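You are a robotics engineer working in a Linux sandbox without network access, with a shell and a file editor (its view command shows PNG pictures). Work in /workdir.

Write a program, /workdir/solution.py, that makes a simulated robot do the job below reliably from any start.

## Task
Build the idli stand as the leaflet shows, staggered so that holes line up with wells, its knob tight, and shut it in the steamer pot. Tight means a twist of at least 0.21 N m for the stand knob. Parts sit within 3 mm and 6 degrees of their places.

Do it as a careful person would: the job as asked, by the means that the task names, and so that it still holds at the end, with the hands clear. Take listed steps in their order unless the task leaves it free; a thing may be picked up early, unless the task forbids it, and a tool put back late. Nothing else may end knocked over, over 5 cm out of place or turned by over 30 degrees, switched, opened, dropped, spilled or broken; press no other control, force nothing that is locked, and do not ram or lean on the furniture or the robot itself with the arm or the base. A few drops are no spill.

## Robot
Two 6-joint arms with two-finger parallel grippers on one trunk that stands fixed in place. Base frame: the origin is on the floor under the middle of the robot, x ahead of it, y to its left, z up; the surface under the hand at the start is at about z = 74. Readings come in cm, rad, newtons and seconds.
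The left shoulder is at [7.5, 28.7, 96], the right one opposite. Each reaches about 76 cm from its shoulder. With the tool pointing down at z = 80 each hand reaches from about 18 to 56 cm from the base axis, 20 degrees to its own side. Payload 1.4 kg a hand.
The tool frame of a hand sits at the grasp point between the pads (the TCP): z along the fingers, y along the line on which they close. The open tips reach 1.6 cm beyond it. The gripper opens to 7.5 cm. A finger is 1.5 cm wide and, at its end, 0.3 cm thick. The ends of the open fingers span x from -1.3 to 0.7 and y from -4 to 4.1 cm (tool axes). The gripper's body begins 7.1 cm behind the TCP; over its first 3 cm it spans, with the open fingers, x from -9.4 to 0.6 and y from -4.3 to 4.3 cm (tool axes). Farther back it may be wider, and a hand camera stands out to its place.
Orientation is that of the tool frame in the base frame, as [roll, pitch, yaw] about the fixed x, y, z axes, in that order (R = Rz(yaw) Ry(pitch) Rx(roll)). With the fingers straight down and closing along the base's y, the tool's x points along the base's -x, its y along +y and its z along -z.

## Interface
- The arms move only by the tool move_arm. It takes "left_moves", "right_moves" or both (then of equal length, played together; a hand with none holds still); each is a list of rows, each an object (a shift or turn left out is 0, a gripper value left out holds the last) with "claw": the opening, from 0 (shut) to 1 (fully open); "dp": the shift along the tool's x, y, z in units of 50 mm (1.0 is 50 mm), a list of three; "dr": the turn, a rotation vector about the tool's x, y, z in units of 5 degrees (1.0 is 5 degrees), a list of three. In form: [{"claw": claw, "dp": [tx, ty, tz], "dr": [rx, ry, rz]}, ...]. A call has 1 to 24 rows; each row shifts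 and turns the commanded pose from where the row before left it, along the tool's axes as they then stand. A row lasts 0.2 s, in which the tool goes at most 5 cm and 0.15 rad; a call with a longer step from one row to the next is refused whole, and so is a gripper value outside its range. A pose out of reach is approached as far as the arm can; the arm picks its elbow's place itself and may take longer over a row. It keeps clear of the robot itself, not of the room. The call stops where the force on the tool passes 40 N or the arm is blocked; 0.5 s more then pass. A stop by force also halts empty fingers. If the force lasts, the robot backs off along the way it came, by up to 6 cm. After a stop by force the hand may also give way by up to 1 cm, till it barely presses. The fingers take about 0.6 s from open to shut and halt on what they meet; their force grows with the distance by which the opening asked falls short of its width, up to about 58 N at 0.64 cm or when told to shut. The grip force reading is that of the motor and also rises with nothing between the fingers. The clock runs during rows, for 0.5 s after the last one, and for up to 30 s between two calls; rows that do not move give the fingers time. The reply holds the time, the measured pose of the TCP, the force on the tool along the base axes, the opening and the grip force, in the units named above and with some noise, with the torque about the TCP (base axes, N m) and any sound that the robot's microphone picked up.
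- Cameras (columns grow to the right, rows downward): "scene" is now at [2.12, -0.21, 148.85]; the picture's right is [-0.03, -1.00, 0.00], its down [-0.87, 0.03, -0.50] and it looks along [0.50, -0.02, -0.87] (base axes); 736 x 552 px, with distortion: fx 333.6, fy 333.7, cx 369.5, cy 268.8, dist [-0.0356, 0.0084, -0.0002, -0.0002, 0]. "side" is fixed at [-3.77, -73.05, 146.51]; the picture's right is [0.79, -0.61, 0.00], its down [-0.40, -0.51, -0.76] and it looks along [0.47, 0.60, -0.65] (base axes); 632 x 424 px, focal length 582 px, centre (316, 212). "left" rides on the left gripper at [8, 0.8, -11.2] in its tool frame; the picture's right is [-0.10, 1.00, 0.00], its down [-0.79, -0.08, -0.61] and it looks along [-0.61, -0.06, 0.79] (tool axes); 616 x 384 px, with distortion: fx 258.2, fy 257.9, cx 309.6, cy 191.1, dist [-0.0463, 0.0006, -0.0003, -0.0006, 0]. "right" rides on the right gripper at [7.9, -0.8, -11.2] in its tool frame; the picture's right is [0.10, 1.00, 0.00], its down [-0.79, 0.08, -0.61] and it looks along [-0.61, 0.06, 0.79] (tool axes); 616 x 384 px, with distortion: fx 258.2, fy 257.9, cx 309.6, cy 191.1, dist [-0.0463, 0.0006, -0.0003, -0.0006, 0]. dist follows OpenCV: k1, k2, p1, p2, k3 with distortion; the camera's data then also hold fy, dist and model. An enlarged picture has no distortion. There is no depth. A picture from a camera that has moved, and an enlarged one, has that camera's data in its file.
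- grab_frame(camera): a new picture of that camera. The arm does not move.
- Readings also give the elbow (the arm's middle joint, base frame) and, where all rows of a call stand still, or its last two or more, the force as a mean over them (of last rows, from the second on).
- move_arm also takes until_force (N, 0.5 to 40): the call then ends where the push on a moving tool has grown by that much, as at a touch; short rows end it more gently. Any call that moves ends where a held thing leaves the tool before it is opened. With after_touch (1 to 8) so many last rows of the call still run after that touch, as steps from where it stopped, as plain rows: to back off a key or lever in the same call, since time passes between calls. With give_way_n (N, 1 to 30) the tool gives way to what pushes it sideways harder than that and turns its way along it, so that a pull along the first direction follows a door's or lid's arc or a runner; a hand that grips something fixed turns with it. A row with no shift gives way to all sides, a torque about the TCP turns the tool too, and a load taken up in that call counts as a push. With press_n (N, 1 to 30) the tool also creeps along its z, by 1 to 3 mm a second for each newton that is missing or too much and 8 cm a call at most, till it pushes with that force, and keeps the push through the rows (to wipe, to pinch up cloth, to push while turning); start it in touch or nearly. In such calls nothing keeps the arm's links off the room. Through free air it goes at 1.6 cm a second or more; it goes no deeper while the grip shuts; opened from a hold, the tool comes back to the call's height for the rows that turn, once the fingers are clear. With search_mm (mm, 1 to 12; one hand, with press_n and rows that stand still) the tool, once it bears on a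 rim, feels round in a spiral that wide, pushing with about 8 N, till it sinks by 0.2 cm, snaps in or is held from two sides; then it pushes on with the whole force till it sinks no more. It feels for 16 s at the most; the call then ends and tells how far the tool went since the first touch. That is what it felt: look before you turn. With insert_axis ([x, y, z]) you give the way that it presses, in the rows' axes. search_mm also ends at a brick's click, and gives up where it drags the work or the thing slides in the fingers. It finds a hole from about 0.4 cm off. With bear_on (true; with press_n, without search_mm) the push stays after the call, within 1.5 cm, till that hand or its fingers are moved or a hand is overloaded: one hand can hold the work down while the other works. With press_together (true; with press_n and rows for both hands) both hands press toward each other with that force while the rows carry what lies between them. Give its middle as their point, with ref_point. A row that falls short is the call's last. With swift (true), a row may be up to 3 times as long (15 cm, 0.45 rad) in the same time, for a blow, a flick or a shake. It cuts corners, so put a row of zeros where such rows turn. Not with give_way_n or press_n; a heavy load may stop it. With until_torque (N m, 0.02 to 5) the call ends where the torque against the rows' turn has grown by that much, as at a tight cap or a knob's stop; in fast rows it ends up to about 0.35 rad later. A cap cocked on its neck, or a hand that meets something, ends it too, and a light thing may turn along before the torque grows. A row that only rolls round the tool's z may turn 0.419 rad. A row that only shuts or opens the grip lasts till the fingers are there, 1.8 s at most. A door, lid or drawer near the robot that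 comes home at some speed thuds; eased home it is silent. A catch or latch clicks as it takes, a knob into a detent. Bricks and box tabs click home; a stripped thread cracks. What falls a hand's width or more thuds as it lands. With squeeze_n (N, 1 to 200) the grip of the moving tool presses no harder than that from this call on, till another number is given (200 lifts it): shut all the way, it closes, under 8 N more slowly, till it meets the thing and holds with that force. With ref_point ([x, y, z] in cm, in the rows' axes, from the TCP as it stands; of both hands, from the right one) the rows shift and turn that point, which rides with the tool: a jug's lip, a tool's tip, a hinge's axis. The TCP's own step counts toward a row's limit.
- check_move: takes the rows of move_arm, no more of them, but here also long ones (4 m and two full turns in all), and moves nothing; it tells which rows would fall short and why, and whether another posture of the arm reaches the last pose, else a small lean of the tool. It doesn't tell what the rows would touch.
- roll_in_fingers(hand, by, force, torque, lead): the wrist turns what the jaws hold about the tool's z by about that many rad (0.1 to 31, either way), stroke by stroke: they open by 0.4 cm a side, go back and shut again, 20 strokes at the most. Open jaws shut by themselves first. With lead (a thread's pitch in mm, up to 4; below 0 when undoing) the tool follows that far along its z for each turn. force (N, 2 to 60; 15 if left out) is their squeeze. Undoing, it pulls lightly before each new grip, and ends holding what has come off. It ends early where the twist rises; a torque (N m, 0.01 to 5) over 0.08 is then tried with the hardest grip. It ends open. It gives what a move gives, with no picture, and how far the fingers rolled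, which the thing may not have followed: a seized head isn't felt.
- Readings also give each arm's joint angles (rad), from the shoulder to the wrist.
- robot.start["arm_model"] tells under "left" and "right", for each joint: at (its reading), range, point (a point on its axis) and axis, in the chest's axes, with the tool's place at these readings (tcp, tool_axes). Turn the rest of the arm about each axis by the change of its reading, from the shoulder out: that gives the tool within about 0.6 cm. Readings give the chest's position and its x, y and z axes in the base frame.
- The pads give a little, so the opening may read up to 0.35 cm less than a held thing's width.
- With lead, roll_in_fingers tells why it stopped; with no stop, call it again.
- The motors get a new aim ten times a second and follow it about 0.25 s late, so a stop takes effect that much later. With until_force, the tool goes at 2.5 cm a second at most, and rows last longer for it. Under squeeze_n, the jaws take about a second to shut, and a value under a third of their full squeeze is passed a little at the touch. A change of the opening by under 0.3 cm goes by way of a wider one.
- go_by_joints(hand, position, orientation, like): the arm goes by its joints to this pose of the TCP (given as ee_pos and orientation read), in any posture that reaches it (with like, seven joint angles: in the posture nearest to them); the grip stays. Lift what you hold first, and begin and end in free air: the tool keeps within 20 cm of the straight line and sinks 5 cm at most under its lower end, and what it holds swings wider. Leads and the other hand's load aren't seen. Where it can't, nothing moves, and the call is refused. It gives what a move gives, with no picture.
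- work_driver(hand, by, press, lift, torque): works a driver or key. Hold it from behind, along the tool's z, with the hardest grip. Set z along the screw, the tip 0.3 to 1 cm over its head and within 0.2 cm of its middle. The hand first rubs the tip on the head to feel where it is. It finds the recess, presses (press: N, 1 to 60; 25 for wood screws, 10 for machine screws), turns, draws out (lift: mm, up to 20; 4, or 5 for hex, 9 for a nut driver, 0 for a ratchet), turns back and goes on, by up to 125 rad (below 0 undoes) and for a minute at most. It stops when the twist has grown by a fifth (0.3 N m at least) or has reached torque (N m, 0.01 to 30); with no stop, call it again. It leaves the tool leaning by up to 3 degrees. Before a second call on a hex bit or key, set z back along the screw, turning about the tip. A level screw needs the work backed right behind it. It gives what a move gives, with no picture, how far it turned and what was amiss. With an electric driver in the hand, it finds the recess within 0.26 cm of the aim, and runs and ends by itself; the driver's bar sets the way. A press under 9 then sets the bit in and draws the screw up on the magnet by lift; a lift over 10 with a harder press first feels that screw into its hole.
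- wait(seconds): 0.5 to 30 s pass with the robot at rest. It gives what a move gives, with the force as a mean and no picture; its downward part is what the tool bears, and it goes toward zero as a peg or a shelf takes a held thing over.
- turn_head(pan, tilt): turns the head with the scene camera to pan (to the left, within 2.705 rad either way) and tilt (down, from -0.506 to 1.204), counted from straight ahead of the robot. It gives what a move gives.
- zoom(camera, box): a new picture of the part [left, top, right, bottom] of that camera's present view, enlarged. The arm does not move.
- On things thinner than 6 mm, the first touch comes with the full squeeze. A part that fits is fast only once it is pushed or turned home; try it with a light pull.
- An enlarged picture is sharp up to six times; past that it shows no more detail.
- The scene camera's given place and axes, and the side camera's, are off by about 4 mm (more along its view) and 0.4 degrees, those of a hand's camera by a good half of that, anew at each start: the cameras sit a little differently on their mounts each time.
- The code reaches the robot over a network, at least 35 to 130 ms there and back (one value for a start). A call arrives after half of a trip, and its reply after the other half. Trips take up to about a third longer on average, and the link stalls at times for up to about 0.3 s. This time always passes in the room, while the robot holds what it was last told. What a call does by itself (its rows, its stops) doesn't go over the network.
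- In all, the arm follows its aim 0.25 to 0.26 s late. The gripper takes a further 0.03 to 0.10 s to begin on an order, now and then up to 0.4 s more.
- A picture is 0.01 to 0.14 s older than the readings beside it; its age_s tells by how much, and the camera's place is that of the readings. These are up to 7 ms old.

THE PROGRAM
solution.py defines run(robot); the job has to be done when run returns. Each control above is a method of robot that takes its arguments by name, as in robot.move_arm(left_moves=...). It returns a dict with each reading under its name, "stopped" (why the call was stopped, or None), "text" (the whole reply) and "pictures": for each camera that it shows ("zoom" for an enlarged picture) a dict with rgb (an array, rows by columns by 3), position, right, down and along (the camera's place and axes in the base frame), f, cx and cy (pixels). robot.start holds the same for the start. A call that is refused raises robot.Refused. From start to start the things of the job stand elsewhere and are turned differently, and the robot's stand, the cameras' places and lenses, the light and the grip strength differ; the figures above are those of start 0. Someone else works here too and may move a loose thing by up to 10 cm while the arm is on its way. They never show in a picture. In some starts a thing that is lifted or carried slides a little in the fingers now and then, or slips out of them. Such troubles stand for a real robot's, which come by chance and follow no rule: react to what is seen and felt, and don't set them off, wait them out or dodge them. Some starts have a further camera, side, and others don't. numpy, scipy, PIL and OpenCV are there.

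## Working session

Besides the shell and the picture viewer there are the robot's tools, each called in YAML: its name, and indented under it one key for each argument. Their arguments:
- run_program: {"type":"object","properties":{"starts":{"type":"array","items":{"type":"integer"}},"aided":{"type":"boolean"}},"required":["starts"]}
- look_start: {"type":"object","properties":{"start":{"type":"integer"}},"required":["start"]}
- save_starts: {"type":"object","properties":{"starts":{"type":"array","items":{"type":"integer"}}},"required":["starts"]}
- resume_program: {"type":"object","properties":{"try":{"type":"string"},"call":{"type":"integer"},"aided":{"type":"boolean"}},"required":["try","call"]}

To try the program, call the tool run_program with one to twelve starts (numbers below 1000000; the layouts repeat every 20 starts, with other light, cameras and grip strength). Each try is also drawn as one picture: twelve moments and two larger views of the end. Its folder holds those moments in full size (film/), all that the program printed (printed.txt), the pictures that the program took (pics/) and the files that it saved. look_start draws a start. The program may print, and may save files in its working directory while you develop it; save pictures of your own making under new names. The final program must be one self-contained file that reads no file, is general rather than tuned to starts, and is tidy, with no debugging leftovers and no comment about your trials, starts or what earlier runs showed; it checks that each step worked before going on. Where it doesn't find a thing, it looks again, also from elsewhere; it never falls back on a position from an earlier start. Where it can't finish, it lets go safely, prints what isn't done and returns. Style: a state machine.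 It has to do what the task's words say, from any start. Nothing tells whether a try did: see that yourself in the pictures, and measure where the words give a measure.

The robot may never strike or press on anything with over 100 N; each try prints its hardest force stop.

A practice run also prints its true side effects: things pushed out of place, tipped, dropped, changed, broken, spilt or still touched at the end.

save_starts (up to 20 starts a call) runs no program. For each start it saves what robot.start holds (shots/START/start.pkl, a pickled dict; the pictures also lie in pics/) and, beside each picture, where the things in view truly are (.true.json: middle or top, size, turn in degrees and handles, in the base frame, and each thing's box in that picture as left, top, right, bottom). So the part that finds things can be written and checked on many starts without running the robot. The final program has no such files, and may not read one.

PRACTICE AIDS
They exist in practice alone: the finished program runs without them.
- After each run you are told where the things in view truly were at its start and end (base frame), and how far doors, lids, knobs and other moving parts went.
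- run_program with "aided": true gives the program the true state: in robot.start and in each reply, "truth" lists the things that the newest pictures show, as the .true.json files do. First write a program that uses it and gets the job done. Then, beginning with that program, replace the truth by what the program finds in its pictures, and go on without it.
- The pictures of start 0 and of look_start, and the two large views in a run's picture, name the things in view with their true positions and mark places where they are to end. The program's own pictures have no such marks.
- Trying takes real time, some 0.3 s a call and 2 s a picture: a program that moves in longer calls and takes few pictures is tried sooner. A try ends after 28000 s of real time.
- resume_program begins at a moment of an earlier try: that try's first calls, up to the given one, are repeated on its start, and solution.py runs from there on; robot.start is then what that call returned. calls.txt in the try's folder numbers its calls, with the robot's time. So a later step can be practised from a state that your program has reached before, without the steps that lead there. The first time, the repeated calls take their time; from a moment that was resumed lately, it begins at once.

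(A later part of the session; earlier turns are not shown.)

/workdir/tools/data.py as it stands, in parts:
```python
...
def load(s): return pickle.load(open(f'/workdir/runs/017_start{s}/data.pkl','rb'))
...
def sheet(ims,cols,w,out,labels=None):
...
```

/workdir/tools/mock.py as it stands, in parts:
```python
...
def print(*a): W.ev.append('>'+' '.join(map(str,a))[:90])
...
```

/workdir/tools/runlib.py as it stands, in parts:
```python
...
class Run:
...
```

View /workdir/runs/022_start64/film.png

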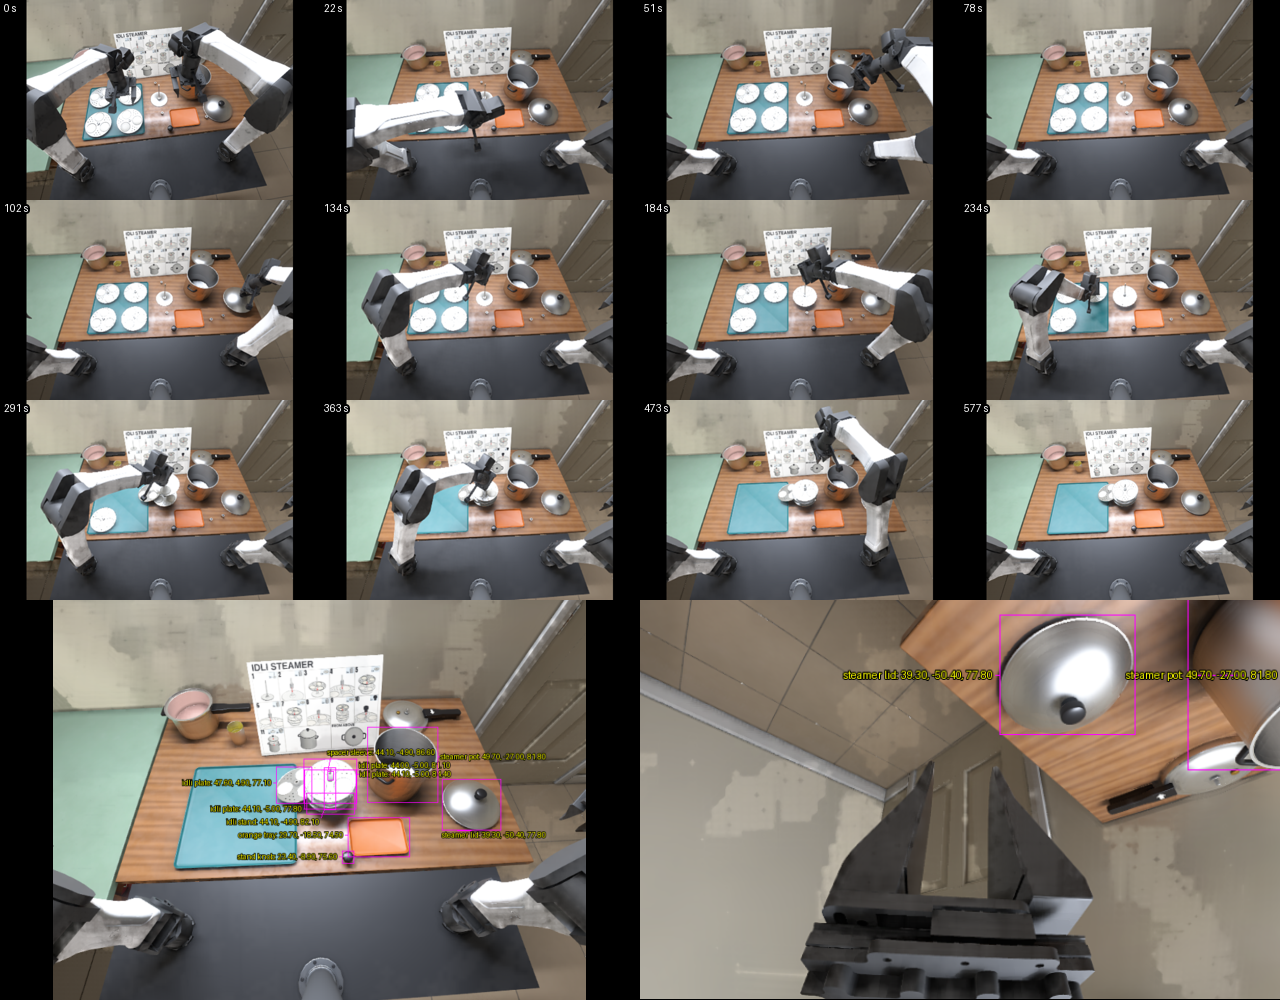

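View /workdir/runs/022_start73/film.png

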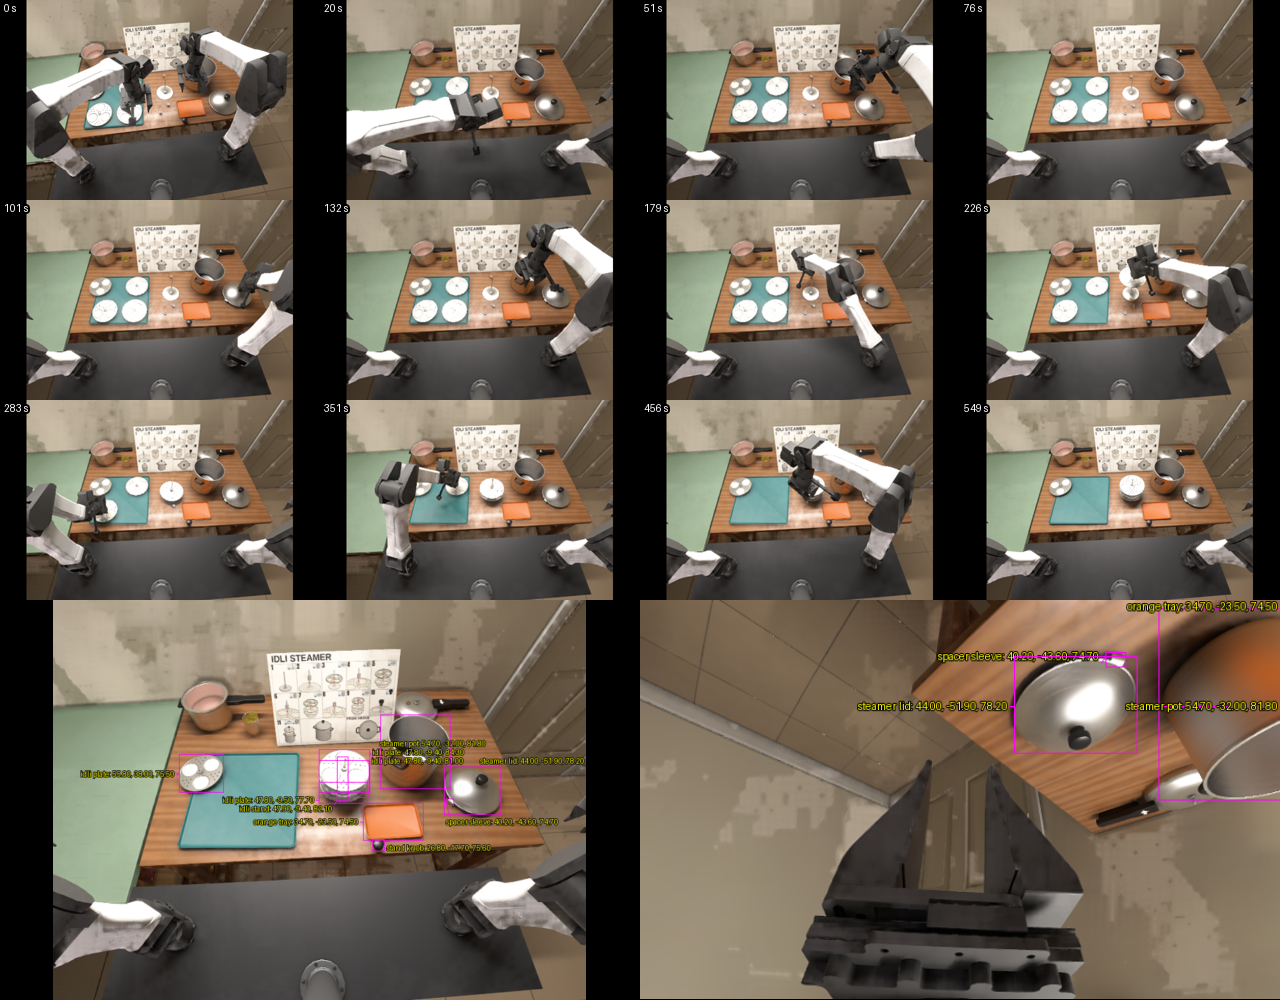

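```bash
cd /workdir && sed -n 1,60p runs/022_start73/log.txt | cut -c1-220 | grep -v "cal \|fit holes"; ls runs/022_start73/pics | head; python3 - <<'E'
import json,glob
for f in ['shots/13/pics/000_scene.true.json']:
    for t in json.load(open(f))['things']: print({k:v for k,v in t.items() if k not in('box','handles')})
E
```

```text
== begin call 0 t 0 real 0 cpu 1
    scene tiers 0 top_spacer False covered False plates 4 spacers 3 knob True
       stand [47.59 -9.66 73.68] yaw 0 lean 0.6
       pot [ 54.25 -32.33  73.65] yaw 0 lean 0.4
       lid [ 35.86 -45.51  73.83] yaw 0 lean 0.5
       knob [ 26.19 -17.96  74.2 ] yaw -0 lean 0.0
       spacer [ 59.99 -10.96  74.2 ] yaw 0 lean 0.1
       spacer [ 37.53 -10.44  74.2 ] yaw -0 lean 0.0
       spacer [33.   -4.92 74.2 ] yaw -0 lean 0.0
       plate [54.16 12.7  74.83] yaw -53 lean 0.7
       plate [36.16 13.57 74.85] yaw -38 lean 0.6
       plate [36.95 31.6  74.8 ] yaw 57 lean 0.7
       plate [55.28 37.57 74.55] yaw 11 lean 3.9
    scene tiers 0 top_spacer False covered False plates 4 spacers 3 knob True
       stand [48.3  -9.12 74.01] yaw 0 lean 0.1
       pot [ 54.85 -31.78  73.99] yaw -0 lean 0.3
       knob [ 26.88 -17.49  74.2 ] yaw -0 lean 0.0
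       spacer [ 61.03 -10.5   74.2 ] yaw 0 lean 0.1
       spacer [38.33 -9.96 74.2 ] yaw -0 lean 0.0
       spacer [33.77 -4.41 74.2 ] yaw -0 lean 0.0
       plate [54.83 13.25 75.41] yaw -53 lean 0.1
       plate [36.76 14.09 75.39] yaw -38 lean 0.1
       plate [55.89 38.08 75.41] yaw 11 lean 3.3
== calibrate call 39 t 9 real 105 cpu 6
== calibrate call 55 t 45 real 164 cpu 8
== look call 72 t 77 real 214 cpu 10
    state at call 72
    scene tiers 0 top_spacer False covered False plates 4 spacers 3 knob True
== pick call 89 t 77 real 241 cpu 12
    lid [ 36.51 -44.97  73.89] right [ 33.93 -26.16  79.89   0.05  39.88] -> set_aside
    settle 90 [ 36.48 -44.97  82.97] lag [-0.03  0.   -0.08  0.14  0.17 -0.  ] F [ 0.4 -1.4  2.7] T [0.07 0.13 0.03] trim [0. 0. 0.]
      fit LID.handle pic 91 moved [-0.17 -0.2  -0.12] lean 0.4 yaw -0 share 0.86
    sight lid [ 36.34 -45.17  73.77] off [-0.17 -0.2  -0.12] ERR [ 0.04 -0.07  0.07] tilt 0
    slide 92 [ 36.35 -45.2   80.84] lag [-0.04  0.04 -0.07  0.02  0.24  0.18] F [0.3 2.2 4.2] T [ 0.04  0.1  -0.09]
    slide 93 [ 36.21 -45.15  79.69] lag [ 0.11 -0.01  0.07  0.07 -0.19 -0.16] F [0.3 0.3 0. ] T [ 0.05  0.05 -0.01]
    settle 93 [ 36.21 -45.15  79.69] lag [ 0.11 -0.01  0.07  0.07 -0.19 -0.16] F [0.3 0.3 0. ] T [ 0.05  0.05 -0.01] trim [-0.    0.01 -0.05]
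    grip 94 opening 3.06 [ 36.13 -45.05  79.57] lag [ 0.18 -0.11  0.2   0.05 -0.61 -0.11] F [-1.  -0.4 -0.5] T [-0.01 -0.03 -0.01]
    bear 2.2 95 [ 36.4  -45.26  79.86] lag [-0.08  0.11 -0.1   0.14  0.21  0.  ] F [ 1.8 -0.3 -2.3] T [ 0.    0.07 -0.04]
== look call 95 t 88 real 251 cpu 13
    slide 96 [ 36.38 -45.14  82.85] lag [-0.06 -0.02 -0.09  0.29  0.36 -0.04] F [ 0.1  0.4 -4.1] T [-0.03 -0.05  0.04]
    state at call 97
    scene tiers 0 top_spacer False covered False plates 4 spacers 3 knob True
       knob [ 38.32 -67.03  74.2 ] yaw -0 lean 0.0
== set_aside call 115 t 93 real 292 cpu 15
000_left.json
000_left.png
000_right.json
000_right.png
000_scene.json
000_scene.png
000_side.json
000_side.png
005_scene.json
005_scene.png
{'name': 'idli stand', 'centre': [48.1, -9.3, 82.1], 'size': [11.2, 11.2, 16.3], 'yaw': -91.0, 'tilt': 0, 'foot_top_z': [74.0, 90.3]}
{'name': 'idli plate', 'centre': [37.4, 32.1, 75.5], 'size': [15.3, 15.3, 2.3], 'yaw': -93.0, 'tilt': 0, 'foot_top_z': [74.4, 76.7]}
{'name': 'spacer sleeve', 'centre': [61.1, -10.7, 75.0], 'size': [1.6, 1.6, 2.0], 'yaw': -146.0, 'tilt': 0, 'foot_top_z': [74.0, 76.0]}
{'name': 'idli plate', 'centre': [36.6, 14.0, 75.5], 'size': [15.3, 15.3, 2.3], 'yaw': -68.0, 'tilt': 0, 'foot_top_z': [74.4, 76.7]}
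{'name': 'spacer sleeve', 'centre': [33.7, -4.6, 75.0], 'size': [1.6, 1.6, 2.0], 'yaw': -162.0, 'tilt': 0, 'foot_top_z': [74.0, 76.0]}
{'name': 'idli plate', 'centre': [55.8, 38.0, 75.5], 'size': [15.3, 15.3, 2.3], 'yaw': 101.0, 'tilt': 3, 'foot_top_z': [73.7, 77.2]}
{'name': 'spacer sleeve', 'centre': [38.3, -10.1, 75.0], 'size': [1.6, 1.6, 2.0], 'yaw': 89.0, 'tilt': 0, 'foot_top_z': [74.0, 76.0]}
{'name': 'idli plate', 'centre': [54.6, 13.1, 75.5], 'size': [15.3, 15.3, 2.3], 'yaw': -83.0, 'tilt': 0, 'foot_top_z': [74.4, 76.7]}
{'name': 'steamer pot', 'centre': [54.7, -32.0, 81.8], 'size': [23.9, 18.2, 15.5], 'yaw': -45.0, 'tilt': 0, 'foot_top_z': [74.0, 89.5]}
{'name': 'steamer lid', 'centre': [36.3, -45.1, 77.8], 'size': [18.2, 18.2, 7.7], 'yaw': -88.0, 'tilt': 0, 'foot_top_z': [74.0, 81.7]}
{'name': 'stand knob', 'centre': [26.8, -17.7, 75.6], 'size': [3.0, 3.0, 3.3], 'yaw': 45.0, 'tilt': 0, 'foot_top_z': [74.0, 77.3]}
{'name': 'orange tray', 'centre': [34.7, -23.5, 74.5], 'size': [17.0, 11.5, 1.1], 'yaw': -90.0, 'tilt': 0, 'foot_top_z': [74.0, 75.1]}
{'name': 'teal tray', 'centre': [46.0, 22.6, 74.5], 'size': [35.0, 35.0, 1.1], 'yaw': -93.0, 'tilt': 0, 'foot_top_z': [74.0, 75.1]}
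```

```bash
cd /workdir && sed -n 60,100p runs/022_start73/log.txt | cut -c1-200 | grep -v "cal \|fit holes"; grep "^==\|scene" runs/022_start73/log.txt | sed -n 14,75p | cut -c1-120
```

```text
== set_aside call 115 t 93 real 292 cpu 15
    settle 116 [ 43.84 -51.98  83.06] lag [-0.03  0.18 -0.27  0.33  0.52  0.3 ] F [ 0.3  0.  -0.8] T [0.01 0.06 0.01] trim [0. 0. 0.]
    slide 117 [ 43.87 -51.82  80.81] lag [-0.06  0.02 -0.31  0.24  0.14 -0.03] F [ 0.  -0.2 -0.9] T [0.03 0.1  0.02]
    settle 119 [ 43.82 -51.83  80.54] lag [-0.01  0.03 -0.05  0.23 -0.1   0.15] F [-0.9 -0.4 -0.2] T [ 0.   -0.04 -0.01] trim [-0.08  0.11 -0.25]
    slide 120 [ 44.   -51.98  80.12] lag [-0.18  0.18 -0.42  0.41  0.51 -0.14] F [-0.2 -0.3  1.3] T [ 0.1   0.11 -0.03]
    bear 0.0 121 [ 43.95 -51.85  79.98] lag [-0.14  0.06 -0.28  0.29  0.44  0.12] F [ 0.1 -2.3  2.7] T [0.21 0.1  0.08]
    release 122 opening 4.66 [ 43.6  -51.73  79.46] lag [ 0.21 -0.07  0.24 -0.21 -0.51  0.03] F [-1.   0.3  0.3] T [ 0.   -0.01 -0.03]
    slide 123 [ 43.66 -51.7   82.58] lag [ 0.15 -0.1   0.22 -0.26 -0.39 -0.05] F [-0.2  0.5 -2. ] T [-0.05 -0.08  0.02]
== look call 123 t 106 real 311 cpu 15
    state at call 124
    scene tiers 0 top_spacer False covered False plates 4 spacers 3 knob True
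       lid [ 44.18 -51.58  74.19] yaw 0 lean 2.7
       knob [ 26.87 -17.48  74.2 ] yaw -0 lean 0.0
== search call 140 t 110 real 339 cpu 17
    scene tiers 0 top_spacer False covered False plates 4 spacers 3 knob True
    scene tiers 0 top_spacer False covered False plates 4 spacers 3 knob True
    scene tiers 0 top_spacer False covered False plates 4 spacers 3 knob True
    scene tiers 0 top_spacer False covered False plates 4 spacers 3 knob True
    scene tiers 0 top_spacer False covered False plates 4 spacers 3 knob True
    scene tiers 0 top_spacer False covered False plates 4 spacers 3 knob True
    scene tiers 0 top_spacer False covered False plates 4 spacers 3 knob True
    scene tiers 0 top_spacer False covered False plates 4 spacers 3 knob True
    scene tiers 0 top_spacer False covered False plates 4 spacers 3 knob True
    scene tiers 0 top_spacer False covered False plates 4 spacers 3 knob True
    scene tiers 0 top_spacer False covered False plates 4 spacers 3 knob True
    scene tiers 0 top_spacer False covered False plates 4 spacers 3 knob True
== recover call 202 t 169 real 457 cpu 26 the next part can't be found or reached
== look call 202 t 169 real 457 cpu 26
    state at call 202
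    scene tiers 0 top_spacer False covered False plates 4 spacers 3 knob True
== pick call 219 t 169 real 485 cpu 29
    spacer [ 61.03 -10.51  74.21] right [ 58.4   19.49  75.31 -59.98  47.08] -> thread
    settle 221 [ 61.12 -10.54  78.42] lag [-0.07  0.02 -0.12 -0.18 -0.01 -0.23] F [-11.6  -8.7   0.7] T [ 0.11 -0.03  0.01] trim [0. 0. 0.]
      fit SPACER.handle pic 222 moved [-0.09  0.09 -0.4 ] lean 0.4 yaw 0 share 0.92
    sight spacer [ 60.94 -10.42  73.8 ] off [-0.09  0.09 -0.4 ] ERR [-0.16  0.28 -0.2 ] tilt 0
    slide 223 [ 61.04 -10.5   75.97] lag [-0.08  0.07 -0.07 -0.05  0.13  0.28] F [0.3 0.1 1.9] T [0.02 0.06 0.03]
    slide 224 [ 60.95 -10.5   74.92] lag [ 0.01  0.07 -0.01  0.21 -0.07 -0.08] F [-0.4  1.   1.2] T [ 0.02  0.02 -0.01]
    settle 224 [ 60.95 -10.5   74.92] lag [ 0.01  0.07 -0.01  0.21 -0.07 -0.08] F [-0.4  1.   1.2] T [ 0.02  0.02 -0.01] trim [-0.05  0.04 -0.07]
    grip 225 opening 1.40 [ 60.91 -10.43  74.73] lag [ 0.06  0.    0.18  0.1  -0.21 -0.25] F [9.  6.8 0.5] T [-0.04  0.05 -0.01]
    bear 0.2 225 [ 60.91 -10.43  74.73] lag [ 0.06  0.    0.18  0.1  -0.21 -0.25] F [9.  6.8 0.5] T [-0.04  0.05 -0.01]
== thread call 225 t 183 real 495 cpu 29
== search call 140 t 110 real 339 cpu 17
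    scene tiers 0 top_spacer False covered False plates 4 spacers 3 knob True
    scene tiers 0 top_spacer False covered False plates 4 spacers 3 knob True
    scene tiers 0 top_spacer False covered False plates 4 spacers 3 knob True
    scene tiers 0 top_spacer False covered False plates 4 spacers 3 knob True
    scene tiers 0 top_spacer False covered False plates 4 spacers 3 knob True
    scene tiers 0 top_spacer False covered False plates 4 spacers 3 knob True
    scene tiers 0 top_spacer False covered False plates 4 spacers 3 knob True
    scene tiers 0 top_spacer False covered False plates 4 spacers 3 knob True
    scene tiers 0 top_spacer False covered False plates 4 spacers 3 knob True
    scene tiers 0 top_spacer False covered False plates 4 spacers 3 knob True
    scene tiers 0 top_spacer False covered False plates 4 spacers 3 knob True
    scene tiers 0 top_spacer False covered False plates 4 spacers 3 knob True
== recover call 202 t 169 real 457 cpu 26 the next part can't be found or reached
== look call 202 t 169 real 457 cpu 26
    scene tiers 0 top_spacer False covered False plates 4 spacers 3 knob True
== pick call 219 t 169 real 485 cpu 29
== thread call 225 t 183 real 495 cpu 29
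== look call 236 t 198 real 526 cpu 29
    scene tiers 0 top_spacer True covered False plates 4 spacers 2 knob True
== pick call 254 t 203 real 565 cpu 33
== thread call 261 t 219 real 580 cpu 33
== look call 272 t 236 real 611 cpu 33
    scene tiers 1 top_spacer False covered False plates 3 spacers 2 knob True
== pick call 289 t 240 real 643 cpu 36
== thread call 295 t 254 real 656 cpu 36
== look call 306 t 268 real 685 cpu 37
    scene tiers 1 top_spacer True covered False plates 3 spacers 1 knob True
== pick call 323 t 273 real 723 cpu 40
== thread call 329 t 285 real 736 cpu 40
== look call 341 t 302 real 767 cpu 41
    scene tiers 2 top_spacer False covered False plates 2 spacers 1 knob True
== pick call 357 t 308 real 801 cpu 43
== thread call 362 t 321 real 813 cpu 44
== look call 373 t 334 real 839 cpu 44
    scene tiers 2 top_spacer True covered False plates 2 spacers 0 knob True
== pick call 387 t 338 real 875 cpu 47
== thread call 393 t 351 real 891 cpu 47
== look call 404 t 365 real 922 cpu 47
    scene tiers 3 top_spacer False covered False plates 1 spacers 0 knob True
== search call 417 t 372 real 955 cpu 49
    scene tiers 3 top_spacer False covered False plates 1 spacers 0 knob True
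    scene tiers 3 top_spacer False covered False plates 1 spacers 0 knob True
    scene tiers 3 top_spacer False covered False plates 1 spacers 0 knob True
    scene tiers 3 top_spacer False covered False plates 1 spacers 0 knob True
    scene tiers 3 top_spacer False covered False plates 1 spacers 0 knob True
    scene tiers 3 top_spacer False covered False plates 1 spacers 0 knob True
    scene tiers 3 top_spacer False covered False plates 1 spacers 0 knob True
    scene tiers 3 top_spacer False covered False plates 1 spacers 0 knob True
    scene tiers 3 top_spacer False covered False plates 1 spacers 0 knob True
    scene tiers 3 top_spacer False covered False plates 1 spacers 0 knob True
    scene tiers 3 top_spacer False covered False plates 1 spacers 0 knob True
    scene tiers 3 top_spacer False covered False plates 1 spacers 0 knob True
== recover call 469 t 431 real 1069 cpu 58 the next part can't be found or reached
== look call 469 t 431 real 1069 cpu 58
    scene tiers 3 top_spacer False covered False plates 1 spacers 0 knob True
== search call 480 t 431 real 1088 cpu 60
    scene tiers 3 top_spacer False covered False plates 1 spacers 0 knob True
    scene tiers 3 top_spacer False covered False plates 1 spacers 0 knob True
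    scene tiers 3 top_spacer False covered False plates 1 spacers 0 knob True
    scene tiers 3 top_spacer False covered False plates 1 spacers 0 knob True
    scene tiers 3 top_spacer False covered False plates 1 spacers 0 knob True
```

```bash
cd /workdir && cat > v/t9.py <<'E'
exec(open('/workdir/tools/runlib.py').read())
R=Run('022_start73'); ims=[]
for c in (98,99,125,126): ims.append(cv2.imread(R.d+'/pics/'+R.files[c])[...,::-1])
sheet(ims,2,736,'v/x.png')
print([(f['call'],f['tag'],f['p'].round(1),round(f['share'],2)) for f in R.fits if 97<f['call']<116 and 'SPACER' in f['tag']])
E
python3 v/t9.py
```

```text
[(110, 'THREADED_SPACER', array([48.3, -9.1, 75.6]), 0.0), (110, 'SPACER.outline', array([ 61. , -10.5,  74.2]), np.float64(0.89)), (113, 'SPACER.outline', array([ 38.3, -10. ,  74.2]), np.float64(1.0)), (113, 'SPACER.outline', array([33.8, -4.4, 74.2]), np.float64(1.0)), (112, 'SPACER.outline', array([ 27.7, -17.1,  74.2]), np.float64(0.47))]
```

View /workdir/v/x.png

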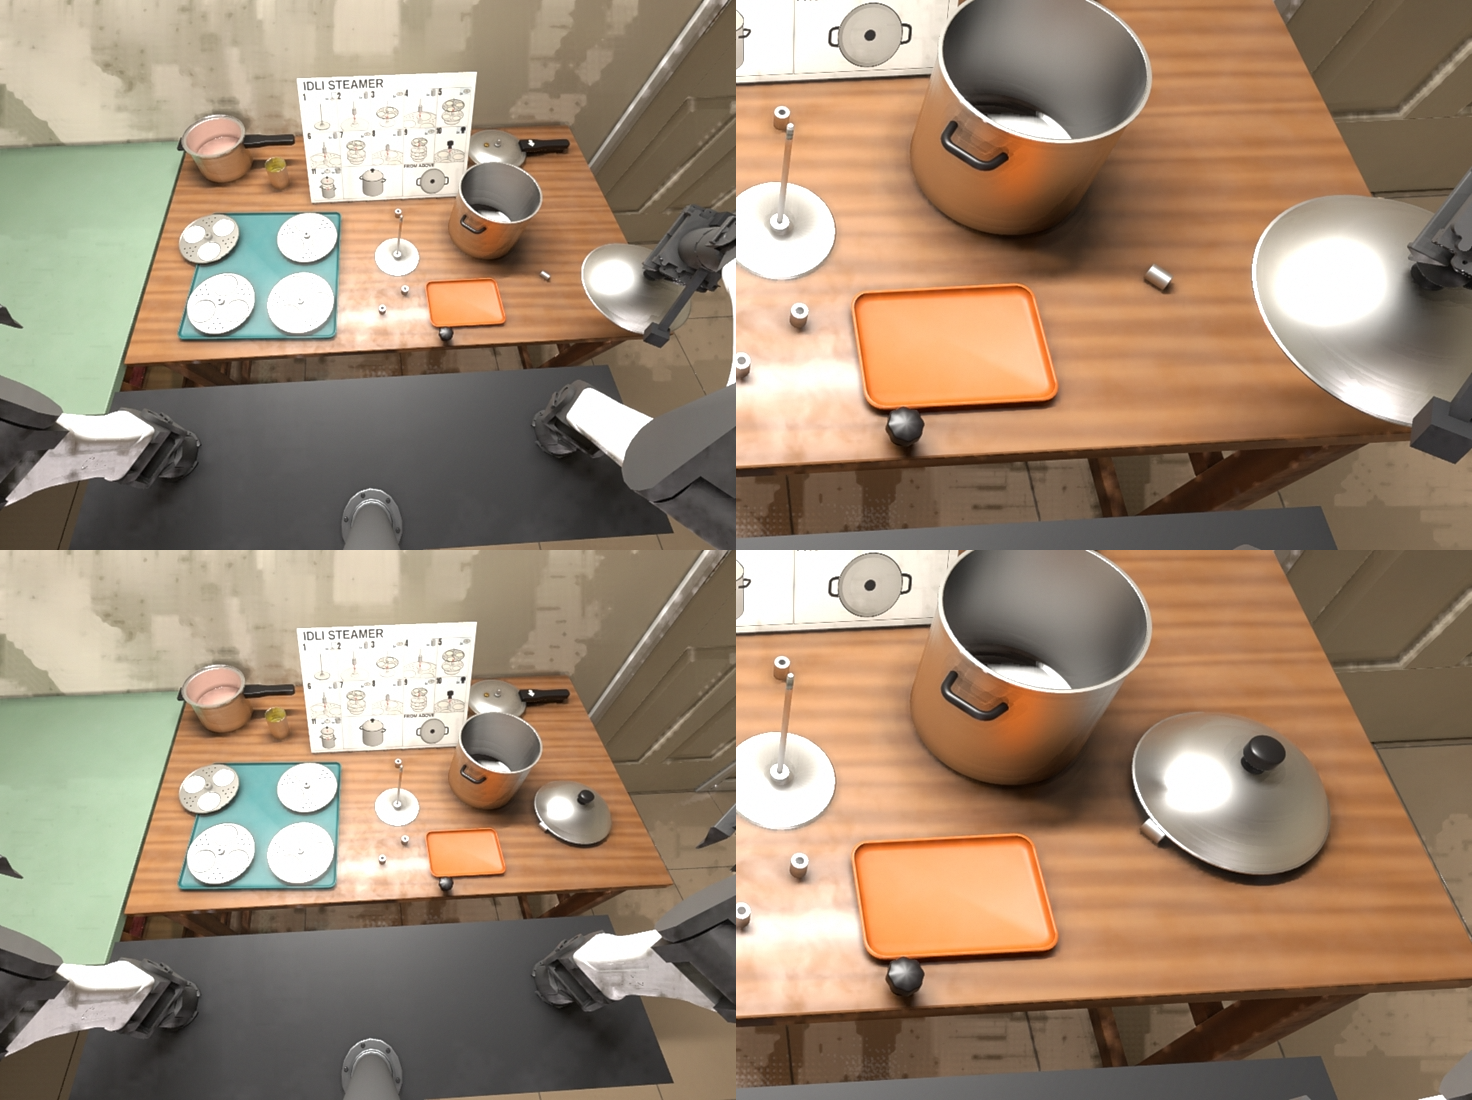

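```bash
cd /workdir && ls runs/007_start13 runs/007_start13/pics runs/007_start19/pics | head -50; cat runs/007_start13/printed.txt | head -20; head -30 runs/007_start13/calls.txt
```

```text
runs/007_start13:
calls.txt
film.png
keep.pkl
log.txt
printed.txt
solution.py
1 1.5 s move_arm
2 3.8 s move_arm
3 5.2 s move_arm
4 7.5 s move_arm
5 7.6 s grab_frame
6 9.5 s move_arm
7 11.5 s move_arm
8 11.5 s grab_frame
9 13.2 s move_arm
10 13.2 s grab_frame
11 14.8 s move_arm
12 14.8 s grab_frame
13 16.6 s move_arm
14 16.6 s grab_frame
15 18.9 s move_armls: cannot access 'runs/007_start13/pics': No such file or directory
ls: cannot access 'runs/007_start19/pics': No such file or directory
```

View /workdir/runs/007_start13/film.png

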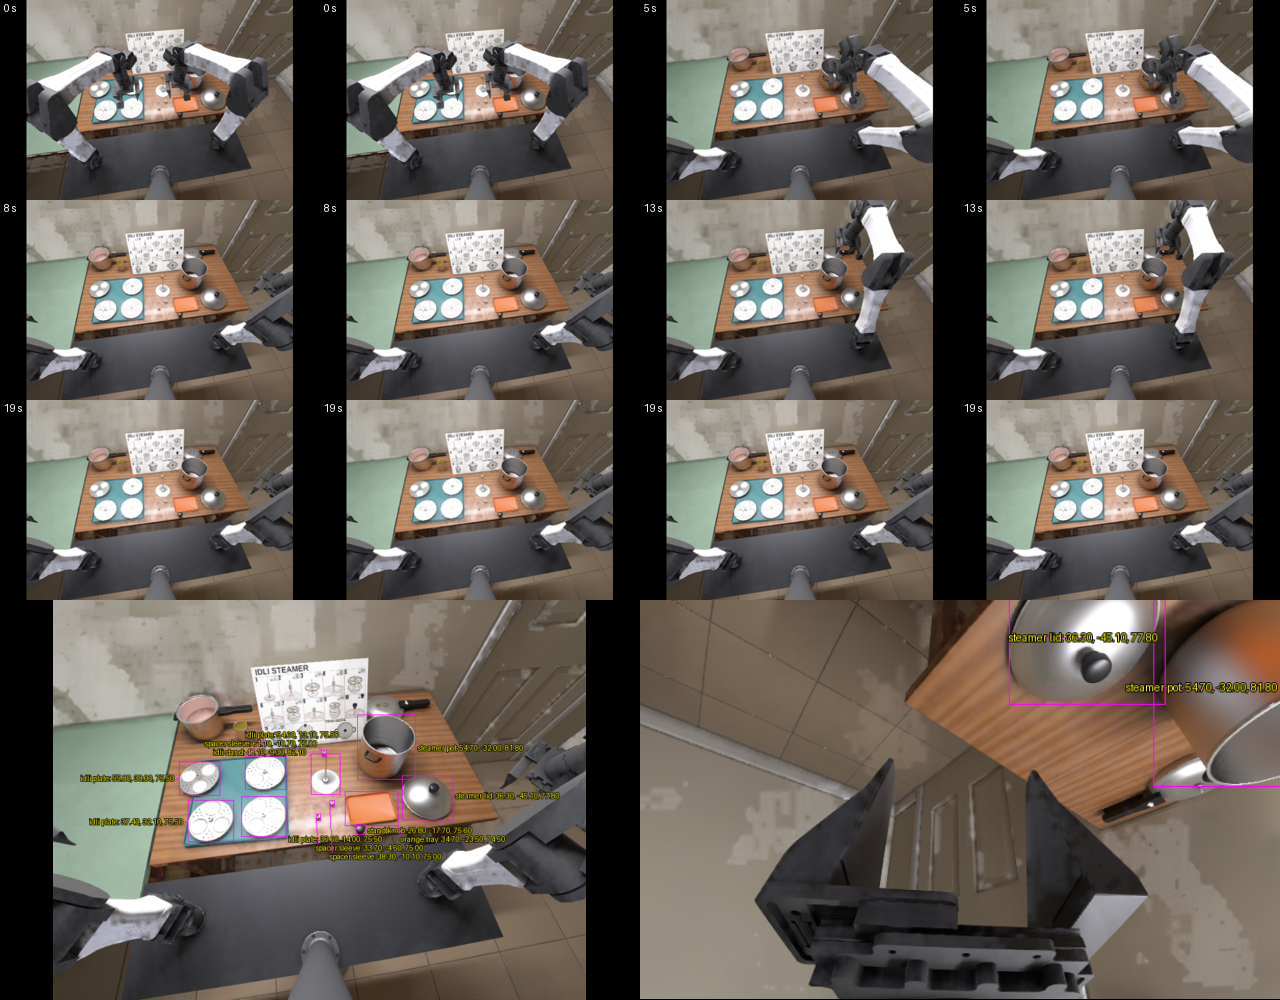

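```bash
cd /workdir && grep -n -B14 -A14 "slipped" runs/022_start64/log.txt | cut -c1-200; echo; grep -n -B16 -A12 "slipped" runs/022_start66/log.txt | cut -c1-200; sed -n 228,242p runs/022_start64/calls.txt
```

```text
164-       plate [44.21 -5.4  77.57] yaw 58 lean 0.2
165-== pick call 243 t 221 real 573 cpu 29
166-    plate [49.32 13.4  75.41] left [ 46.41 -20.93  75.81  14.99  46.82] -> thread
167-    settle 244 [49.42 13.33 78.84] lag [-0.08  0.07 -0.03  0.18  0.34 -0.08] F [-1.3  0.1  2.8] T [0.06 0.08 0.02] trim [0. 0. 0.]
168-      fit PLATE.outline pic 245 moved [-0.06 -0.04 -0.12] lean 0.8 yaw -50 share 0.47
169-    sight plate [49.25 13.36 75.29] off [-0.06 -0.04 -0.12] ERR [ 0.15 -0.44 -0.11] yaw -0 tilt 0
170-    slide 246 [49.13 13.38 76.69] lag [ 0.14 -0.02 -0.01 -0.14  0.13  0.27] F [0.2 0.1 1.8] T [0.03 0.06 0.  ]
171-    slide 247 [49.22 13.4  75.67] lag [ 0.06 -0.04  0.02 -0.1   0.13  0.14] F [ 0.2 -0.3  1.1] T [ 0.04  0.07 -0.02]
172-    settle 247 [49.22 13.4  75.67] lag [ 0.06 -0.04  0.02 -0.1   0.13  0.14] F [ 0.2 -0.3  1.1] T [ 0.04  0.07 -0.02] trim [ 0.    0.03 -0.03]
173-    grip 248 opening 1.58 [49.22 13.42 75.67] lag [ 0.06 -0.06  0.02 -0.03  0.13 -0.06] F [-0.1  0.6  1.2] T [-0.01  0.01 -0.03]
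174-    bear 1.3 249 [49.31 13.4  75.71] lag [-0.03 -0.03 -0.02 -0.03  0.01 -0.12] F [0.7 0.3 1.8] T [-0.04  0.12 -0.02]
175-== thread call 249 t 236 real 588 cpu 29
176-    slide 250 [49.24 13.45 78.64] lag [ 0.03 -0.09  0.05 -0.05 -0.22 -0.12] F [-0.3 -0.4 -6.7] T [-0.07 -0.12  0.08]
177-  ! 251 move_arm stopped in row 17 (left hand): the held thing left the tool; the commanded pose is now the measured one ['heard: thud', 'stopped in row 17 (left hand): the held thing left the too
178:== recover call 251 t 241 real 599 cpu 29 the plate has slipped out of the fingers
179-    bear 0.0 251 [47.01  0.27 94.34] lag [0. 0. 0. 0. 0. 0.] F [ 7.6 -4.   2. ] T [ 0.    0.09 -0.03]
180-    release 252 opening 4.46 [47.04  0.36 94.34] lag [-0.03 -0.09 -0.    0.04  0.32 -0.37] F [ 2.3 -1.4  0.4] T [ 0.01 -0.01  0.  ]
181-== look call 252 t 243 real 600 cpu 29
182-    state at call 254
183-    scene tiers 1 top_spacer True covered False plates 2 spacers 2 knob True
184-       plate [44.18 -5.36 77.69] yaw -64 lean 8.6
185-== pick call 268 t 249 real 634 cpu 32
186-    plate [49.39 31.49 75.43] left [ 43.44   1.97  75.83 -29.98  46.9 ] -> thread
187-    settle 269 [49.4  31.52 78.94] lag [ 0.02 -0.04 -0.11 -0.11  0.41  0.35] F [0.2 0.3 1.6] T [ 0.04  0.03 -0.01] trim [0. 0. 0.]
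188-      fit PLATE.outline pic 270 moved [-0.1  -0.08 -0.23] lean 0.3 yaw 20 share 0.57
189-    sight plate [49.29 31.41 75.2 ] off [-0.1  -0.08 -0.23] ERR [ 0.19 -0.49 -0.2 ] yaw -0 tilt 0
190-    slide 271 [49.19 31.39 76.52] lag [ 0.12  0.01  0.08 -0.14 -0.03 -0.13] F [-1.2  0.5  2.5] T [-0.01  0.03 -0.02]
191-    slide 272 [49.23 31.45 75.61] lag [ 0.09 -0.05 -0.01  0.18 -0.18 -0.15] F [-0.7  0.2  1.2] T [ 0.    0.1  -0.02]
192-    settle 272 [49.23 31.45 75.61] lag [ 0.09 -0.05 -0.01  0.18 -0.18 -0.15] F [-0.7  0.2  1.2] T [ 0.    0.1  -0.02] trim [ 0.03 -0.   -0.01]

527-    scene tiers 4 top_spacer False covered False plates 0 spacers 0 knob False
528-       stand [ 54.29 -37.17  74.4 ] yaw 0 lean 0.0
529-       plate [ 53.77 -36.8   88.51] yaw 10 lean 1.7
530-       knob [ 54.32 -37.12  89.08] yaw 0 lean 0.0
531-== pick call 514 t 677 real 1701 cpu 49
532-    lid [ 37.91 -50.61  73.97] right [ 37.95 -32.88  79.97   0.03  39.79] -> cover
533-    settle 516 [ 37.77 -50.52  82.91] lag [ 0.1  -0.08  0.06  0.05 -0.47 -0.03] F [-0.4  0.6  1. ] T [0.01 0.05 0.  ] trim [-0.12 -0.41 -0.31]
534-      fit LID.handle pic 517 moved [-0.46 -0.43 -0.21] lean 0.5 yaw -0 share 0.85
535-    sight lid [ 37.45 -51.04  73.76] off [-0.46 -0.43 -0.21] ERR [-0.75 -0.54  0.06] tilt 0
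536-    slide 518 [ 37.42 -51.13  80.75] lag [ 0.02  0.1   0.01  0.08 -0.17 -0.03] F [-0.9  2.6  2.9] T [ 0.    0.05 -0.11]
537-    slide 519 [ 37.4  -51.02  79.8 ] lag [ 0.04 -0.01 -0.04 -0.09 -0.19 -0.14] F [0.2 0.4 1.2] T [ 0.05  0.05 -0.02]
538-    settle 519 [ 37.4  -51.02  79.8 ] lag [ 0.04 -0.01 -0.04 -0.09 -0.19 -0.14] F [0.2 0.4 1.2] T [ 0.05  0.05 -0.02] trim [-0.05 -0.42 -0.28]
539-    grip 520 opening 3.08 [ 37.37 -50.96  79.74] lag [ 0.07 -0.08  0.02 -0.17  0.   -0.28] F [ 0.9 -0.6  1.5] T [0.08 0.05 0.03]
540-    bear 2.2 521 [ 37.51 -51.11  79.89] lag [-0.07  0.08 -0.13  0.2   0.02  0.09] F [-2.1  1.8 -1.3] T [-0.01 -0.07  0.02]
541-== cover call 521 t 689 real 1717 cpu 49
542-  ! 522 move_arm stopped in row 3 (right hand): the held thing left the tool; the commanded pose is now the measured one ['stopped in row 3 (right hand): the held thing left the tool; the commande
543:== recover call 522 t 691 real 1720 cpu 49 the lid has slipped out of the fingers
544-    bear 0.0 522 [ 38.31 -51.55  83.88] lag [0. 0. 0. 0. 0. 0.] F [-0.1  0.3 -0.4] T [0.01 0.   0.  ]
545-    release 523 opening 4.50 [ 38.33 -51.55  83.91] lag [-0.02  0.   -0.03 -0.   -0.   -0.  ] F [-0.7  0.3  0. ] T [ 0.02  0.02 -0.01]
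546-== look call 523 t 692 real 1721 cpu 49
547-    state at call 525
548-    scene tiers 4 top_spacer False covered False plates 0 spacers 0 knob False
549-       plate [ 53.76 -36.8   88.52] yaw 10 lean 1.7
550-== pick call 534 t 696 real 1741 cpu 51
551-    lid [ 38.   -50.95  74.  ] right [ 38.41 -33.29  80.   -14.92  54.75] -> cover
552-    settle 535 [ 38.07 -51.09  83.1 ] lag [ 0.03  0.   -0.11 -0.14 -0.05 -0.03] F [-0.7  0.6  3.3] T [ 0.03  0.11 -0.01] trim [0. 0. 0.]
553-      fit LID.handle pic 536 moved [-0.31 -0.44 -0.22] lean 0.2 yaw -0 share 0.72
554-    sight lid [ 37.69 -51.39  73.78] off [-0.31 -0.44 -0.22] ERR [-0.61 -0.49  0.08] tilt 0
555-    slide 537 [ 37.75 -51.56  80.79] lag [ 0.04  0.05 -0.01 -0.33  0.02  0.08] F [0.4 0.9 1.3] T [ 0.02  0.08 -0.06]
228 221.4 s move_arm
229 221.5 s zoom
230 221.6 s zoom
231 221.7 s zoom
232 221.8 s zoom
233 222.1 s zoom
234 222.5 s zoom
235 222.8 s zoom
236 222.9 s zoom
237 223.2 s zoom
238 223.3 s zoom
239 223.7 s zoom
240 224.2 s zoom
241 224.6 s zoom
242 224.9 s zoom
```

```bash
cd /workdir && for s in 63 65 66 67 76; do echo "--- $s"; awk '/^== tighten/{f=1} /^== look/{f=0} f' runs/022_start$s/log.txt | grep -v "fit " | sed -E 's/ +/ /g' | awk '/turn -8/{n=split($0,a,"T \\["); sub(/\]/,"",a[2]); split(a[2],b," "); printf "%s ", b[3]; next} /bear|==|!/{print; next}' | cut -c1-260; done
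```

```text
--- 63
== tighten call 594 t 741 real 1877 cpu 57
 bear -24.0 599 [41.37 0.94 90.74] lag [ 0.19 -0.1 0.72 -0.56 -0.51 -0.29] F [-1.9 2.4 21.8] T [-0.26 -0.31 -0.02]
0.21 0.28 0.33 0.35 0.38 0.42 0.58  bear 0.0 610 [41.47 1.23 91.24] lag [ 0.02 -0.05 0.22 0.32 0.03 -1.32] F [-8.8 7.1 -0.6] T [-0.08 -0.06 0.16]
--- 65
== tighten call 601 t 750 real 1867 cpu 51
 bear -24.0 606 [38.61 0.11 90.21] lag [ 0.16 0.07 0.44 0.75 -0.32 -0.07] F [ 1.5 1.2 22.9] T [-0.1 0.09 0.05]
0.25 0.24 0.33 0.5  bear 0.0 614 [38.47 0.19 90.66] lag [ 0.11 -0.08 -0.01 0.37 -0.23 -0.56] F [6.7 6.5 1.4] T [-0.04 -0.11 0. ]
--- 66
== tighten call 451 t 609 real 1501 cpu 44
 bear -24.0 456 [ 46.26 -15.43 90.13] lag [ 0.26 -0.17 0.44 -0. -0.72 -0.12] F [-0.5 -1. 21.4] T [-0.16 0.41 -0.02]
0.17 0.24 0.31 0.4 0.36 0.48  bear 0.0 466 [ 46.36 -15.53 90.47] lag [-0.15 -0.05 0.1 0.07 0.2 -0.68] F [-1.2 0. -1.8] T [ 0.06 -0.18 0.07]
--- 67
== tighten call 431 t 624 real 1510 cpu 45
 bear -24.0 436 [38.1 -1.99 90.23] lag [ 0.17 0.01 0.48 0.3 -0.69 -0.11] F [ 1.2 0.5 21.8] T [-0.12 0.11 0.03]
0.21 0.23 0.32 0.28 0.35 0.36 0.6  bear 0.0 447 [37.57 -2.17 90.8 ] lag [ 0.25 0.08 -0.09 0.58 -0.17 -0.58] F [-3.3 -2.2 0.4] T [-0.15 0.03 0.11]
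--- 76
== tighten call 530 t 706 real 1725 cpu 54
 bear -24.0 535 [34.07 4.01 90.72] lag [ 0.26 -0.11 0.49 -0.61 -0.78 0.16] F [-0.1 -2.3 20.2] T [-0.02 0.07 0. ]
0.23 0.21 0.24 0.31 0.37 0.46 0.41 0.6  bear 0.0 547 [34.06 4.32 91.15] lag [ 0.13 0.08 0.06 0.29 -0.67 -0.45] F [-3.8 1.9 -0.5] T [-0.06 0.01 0.09]
```

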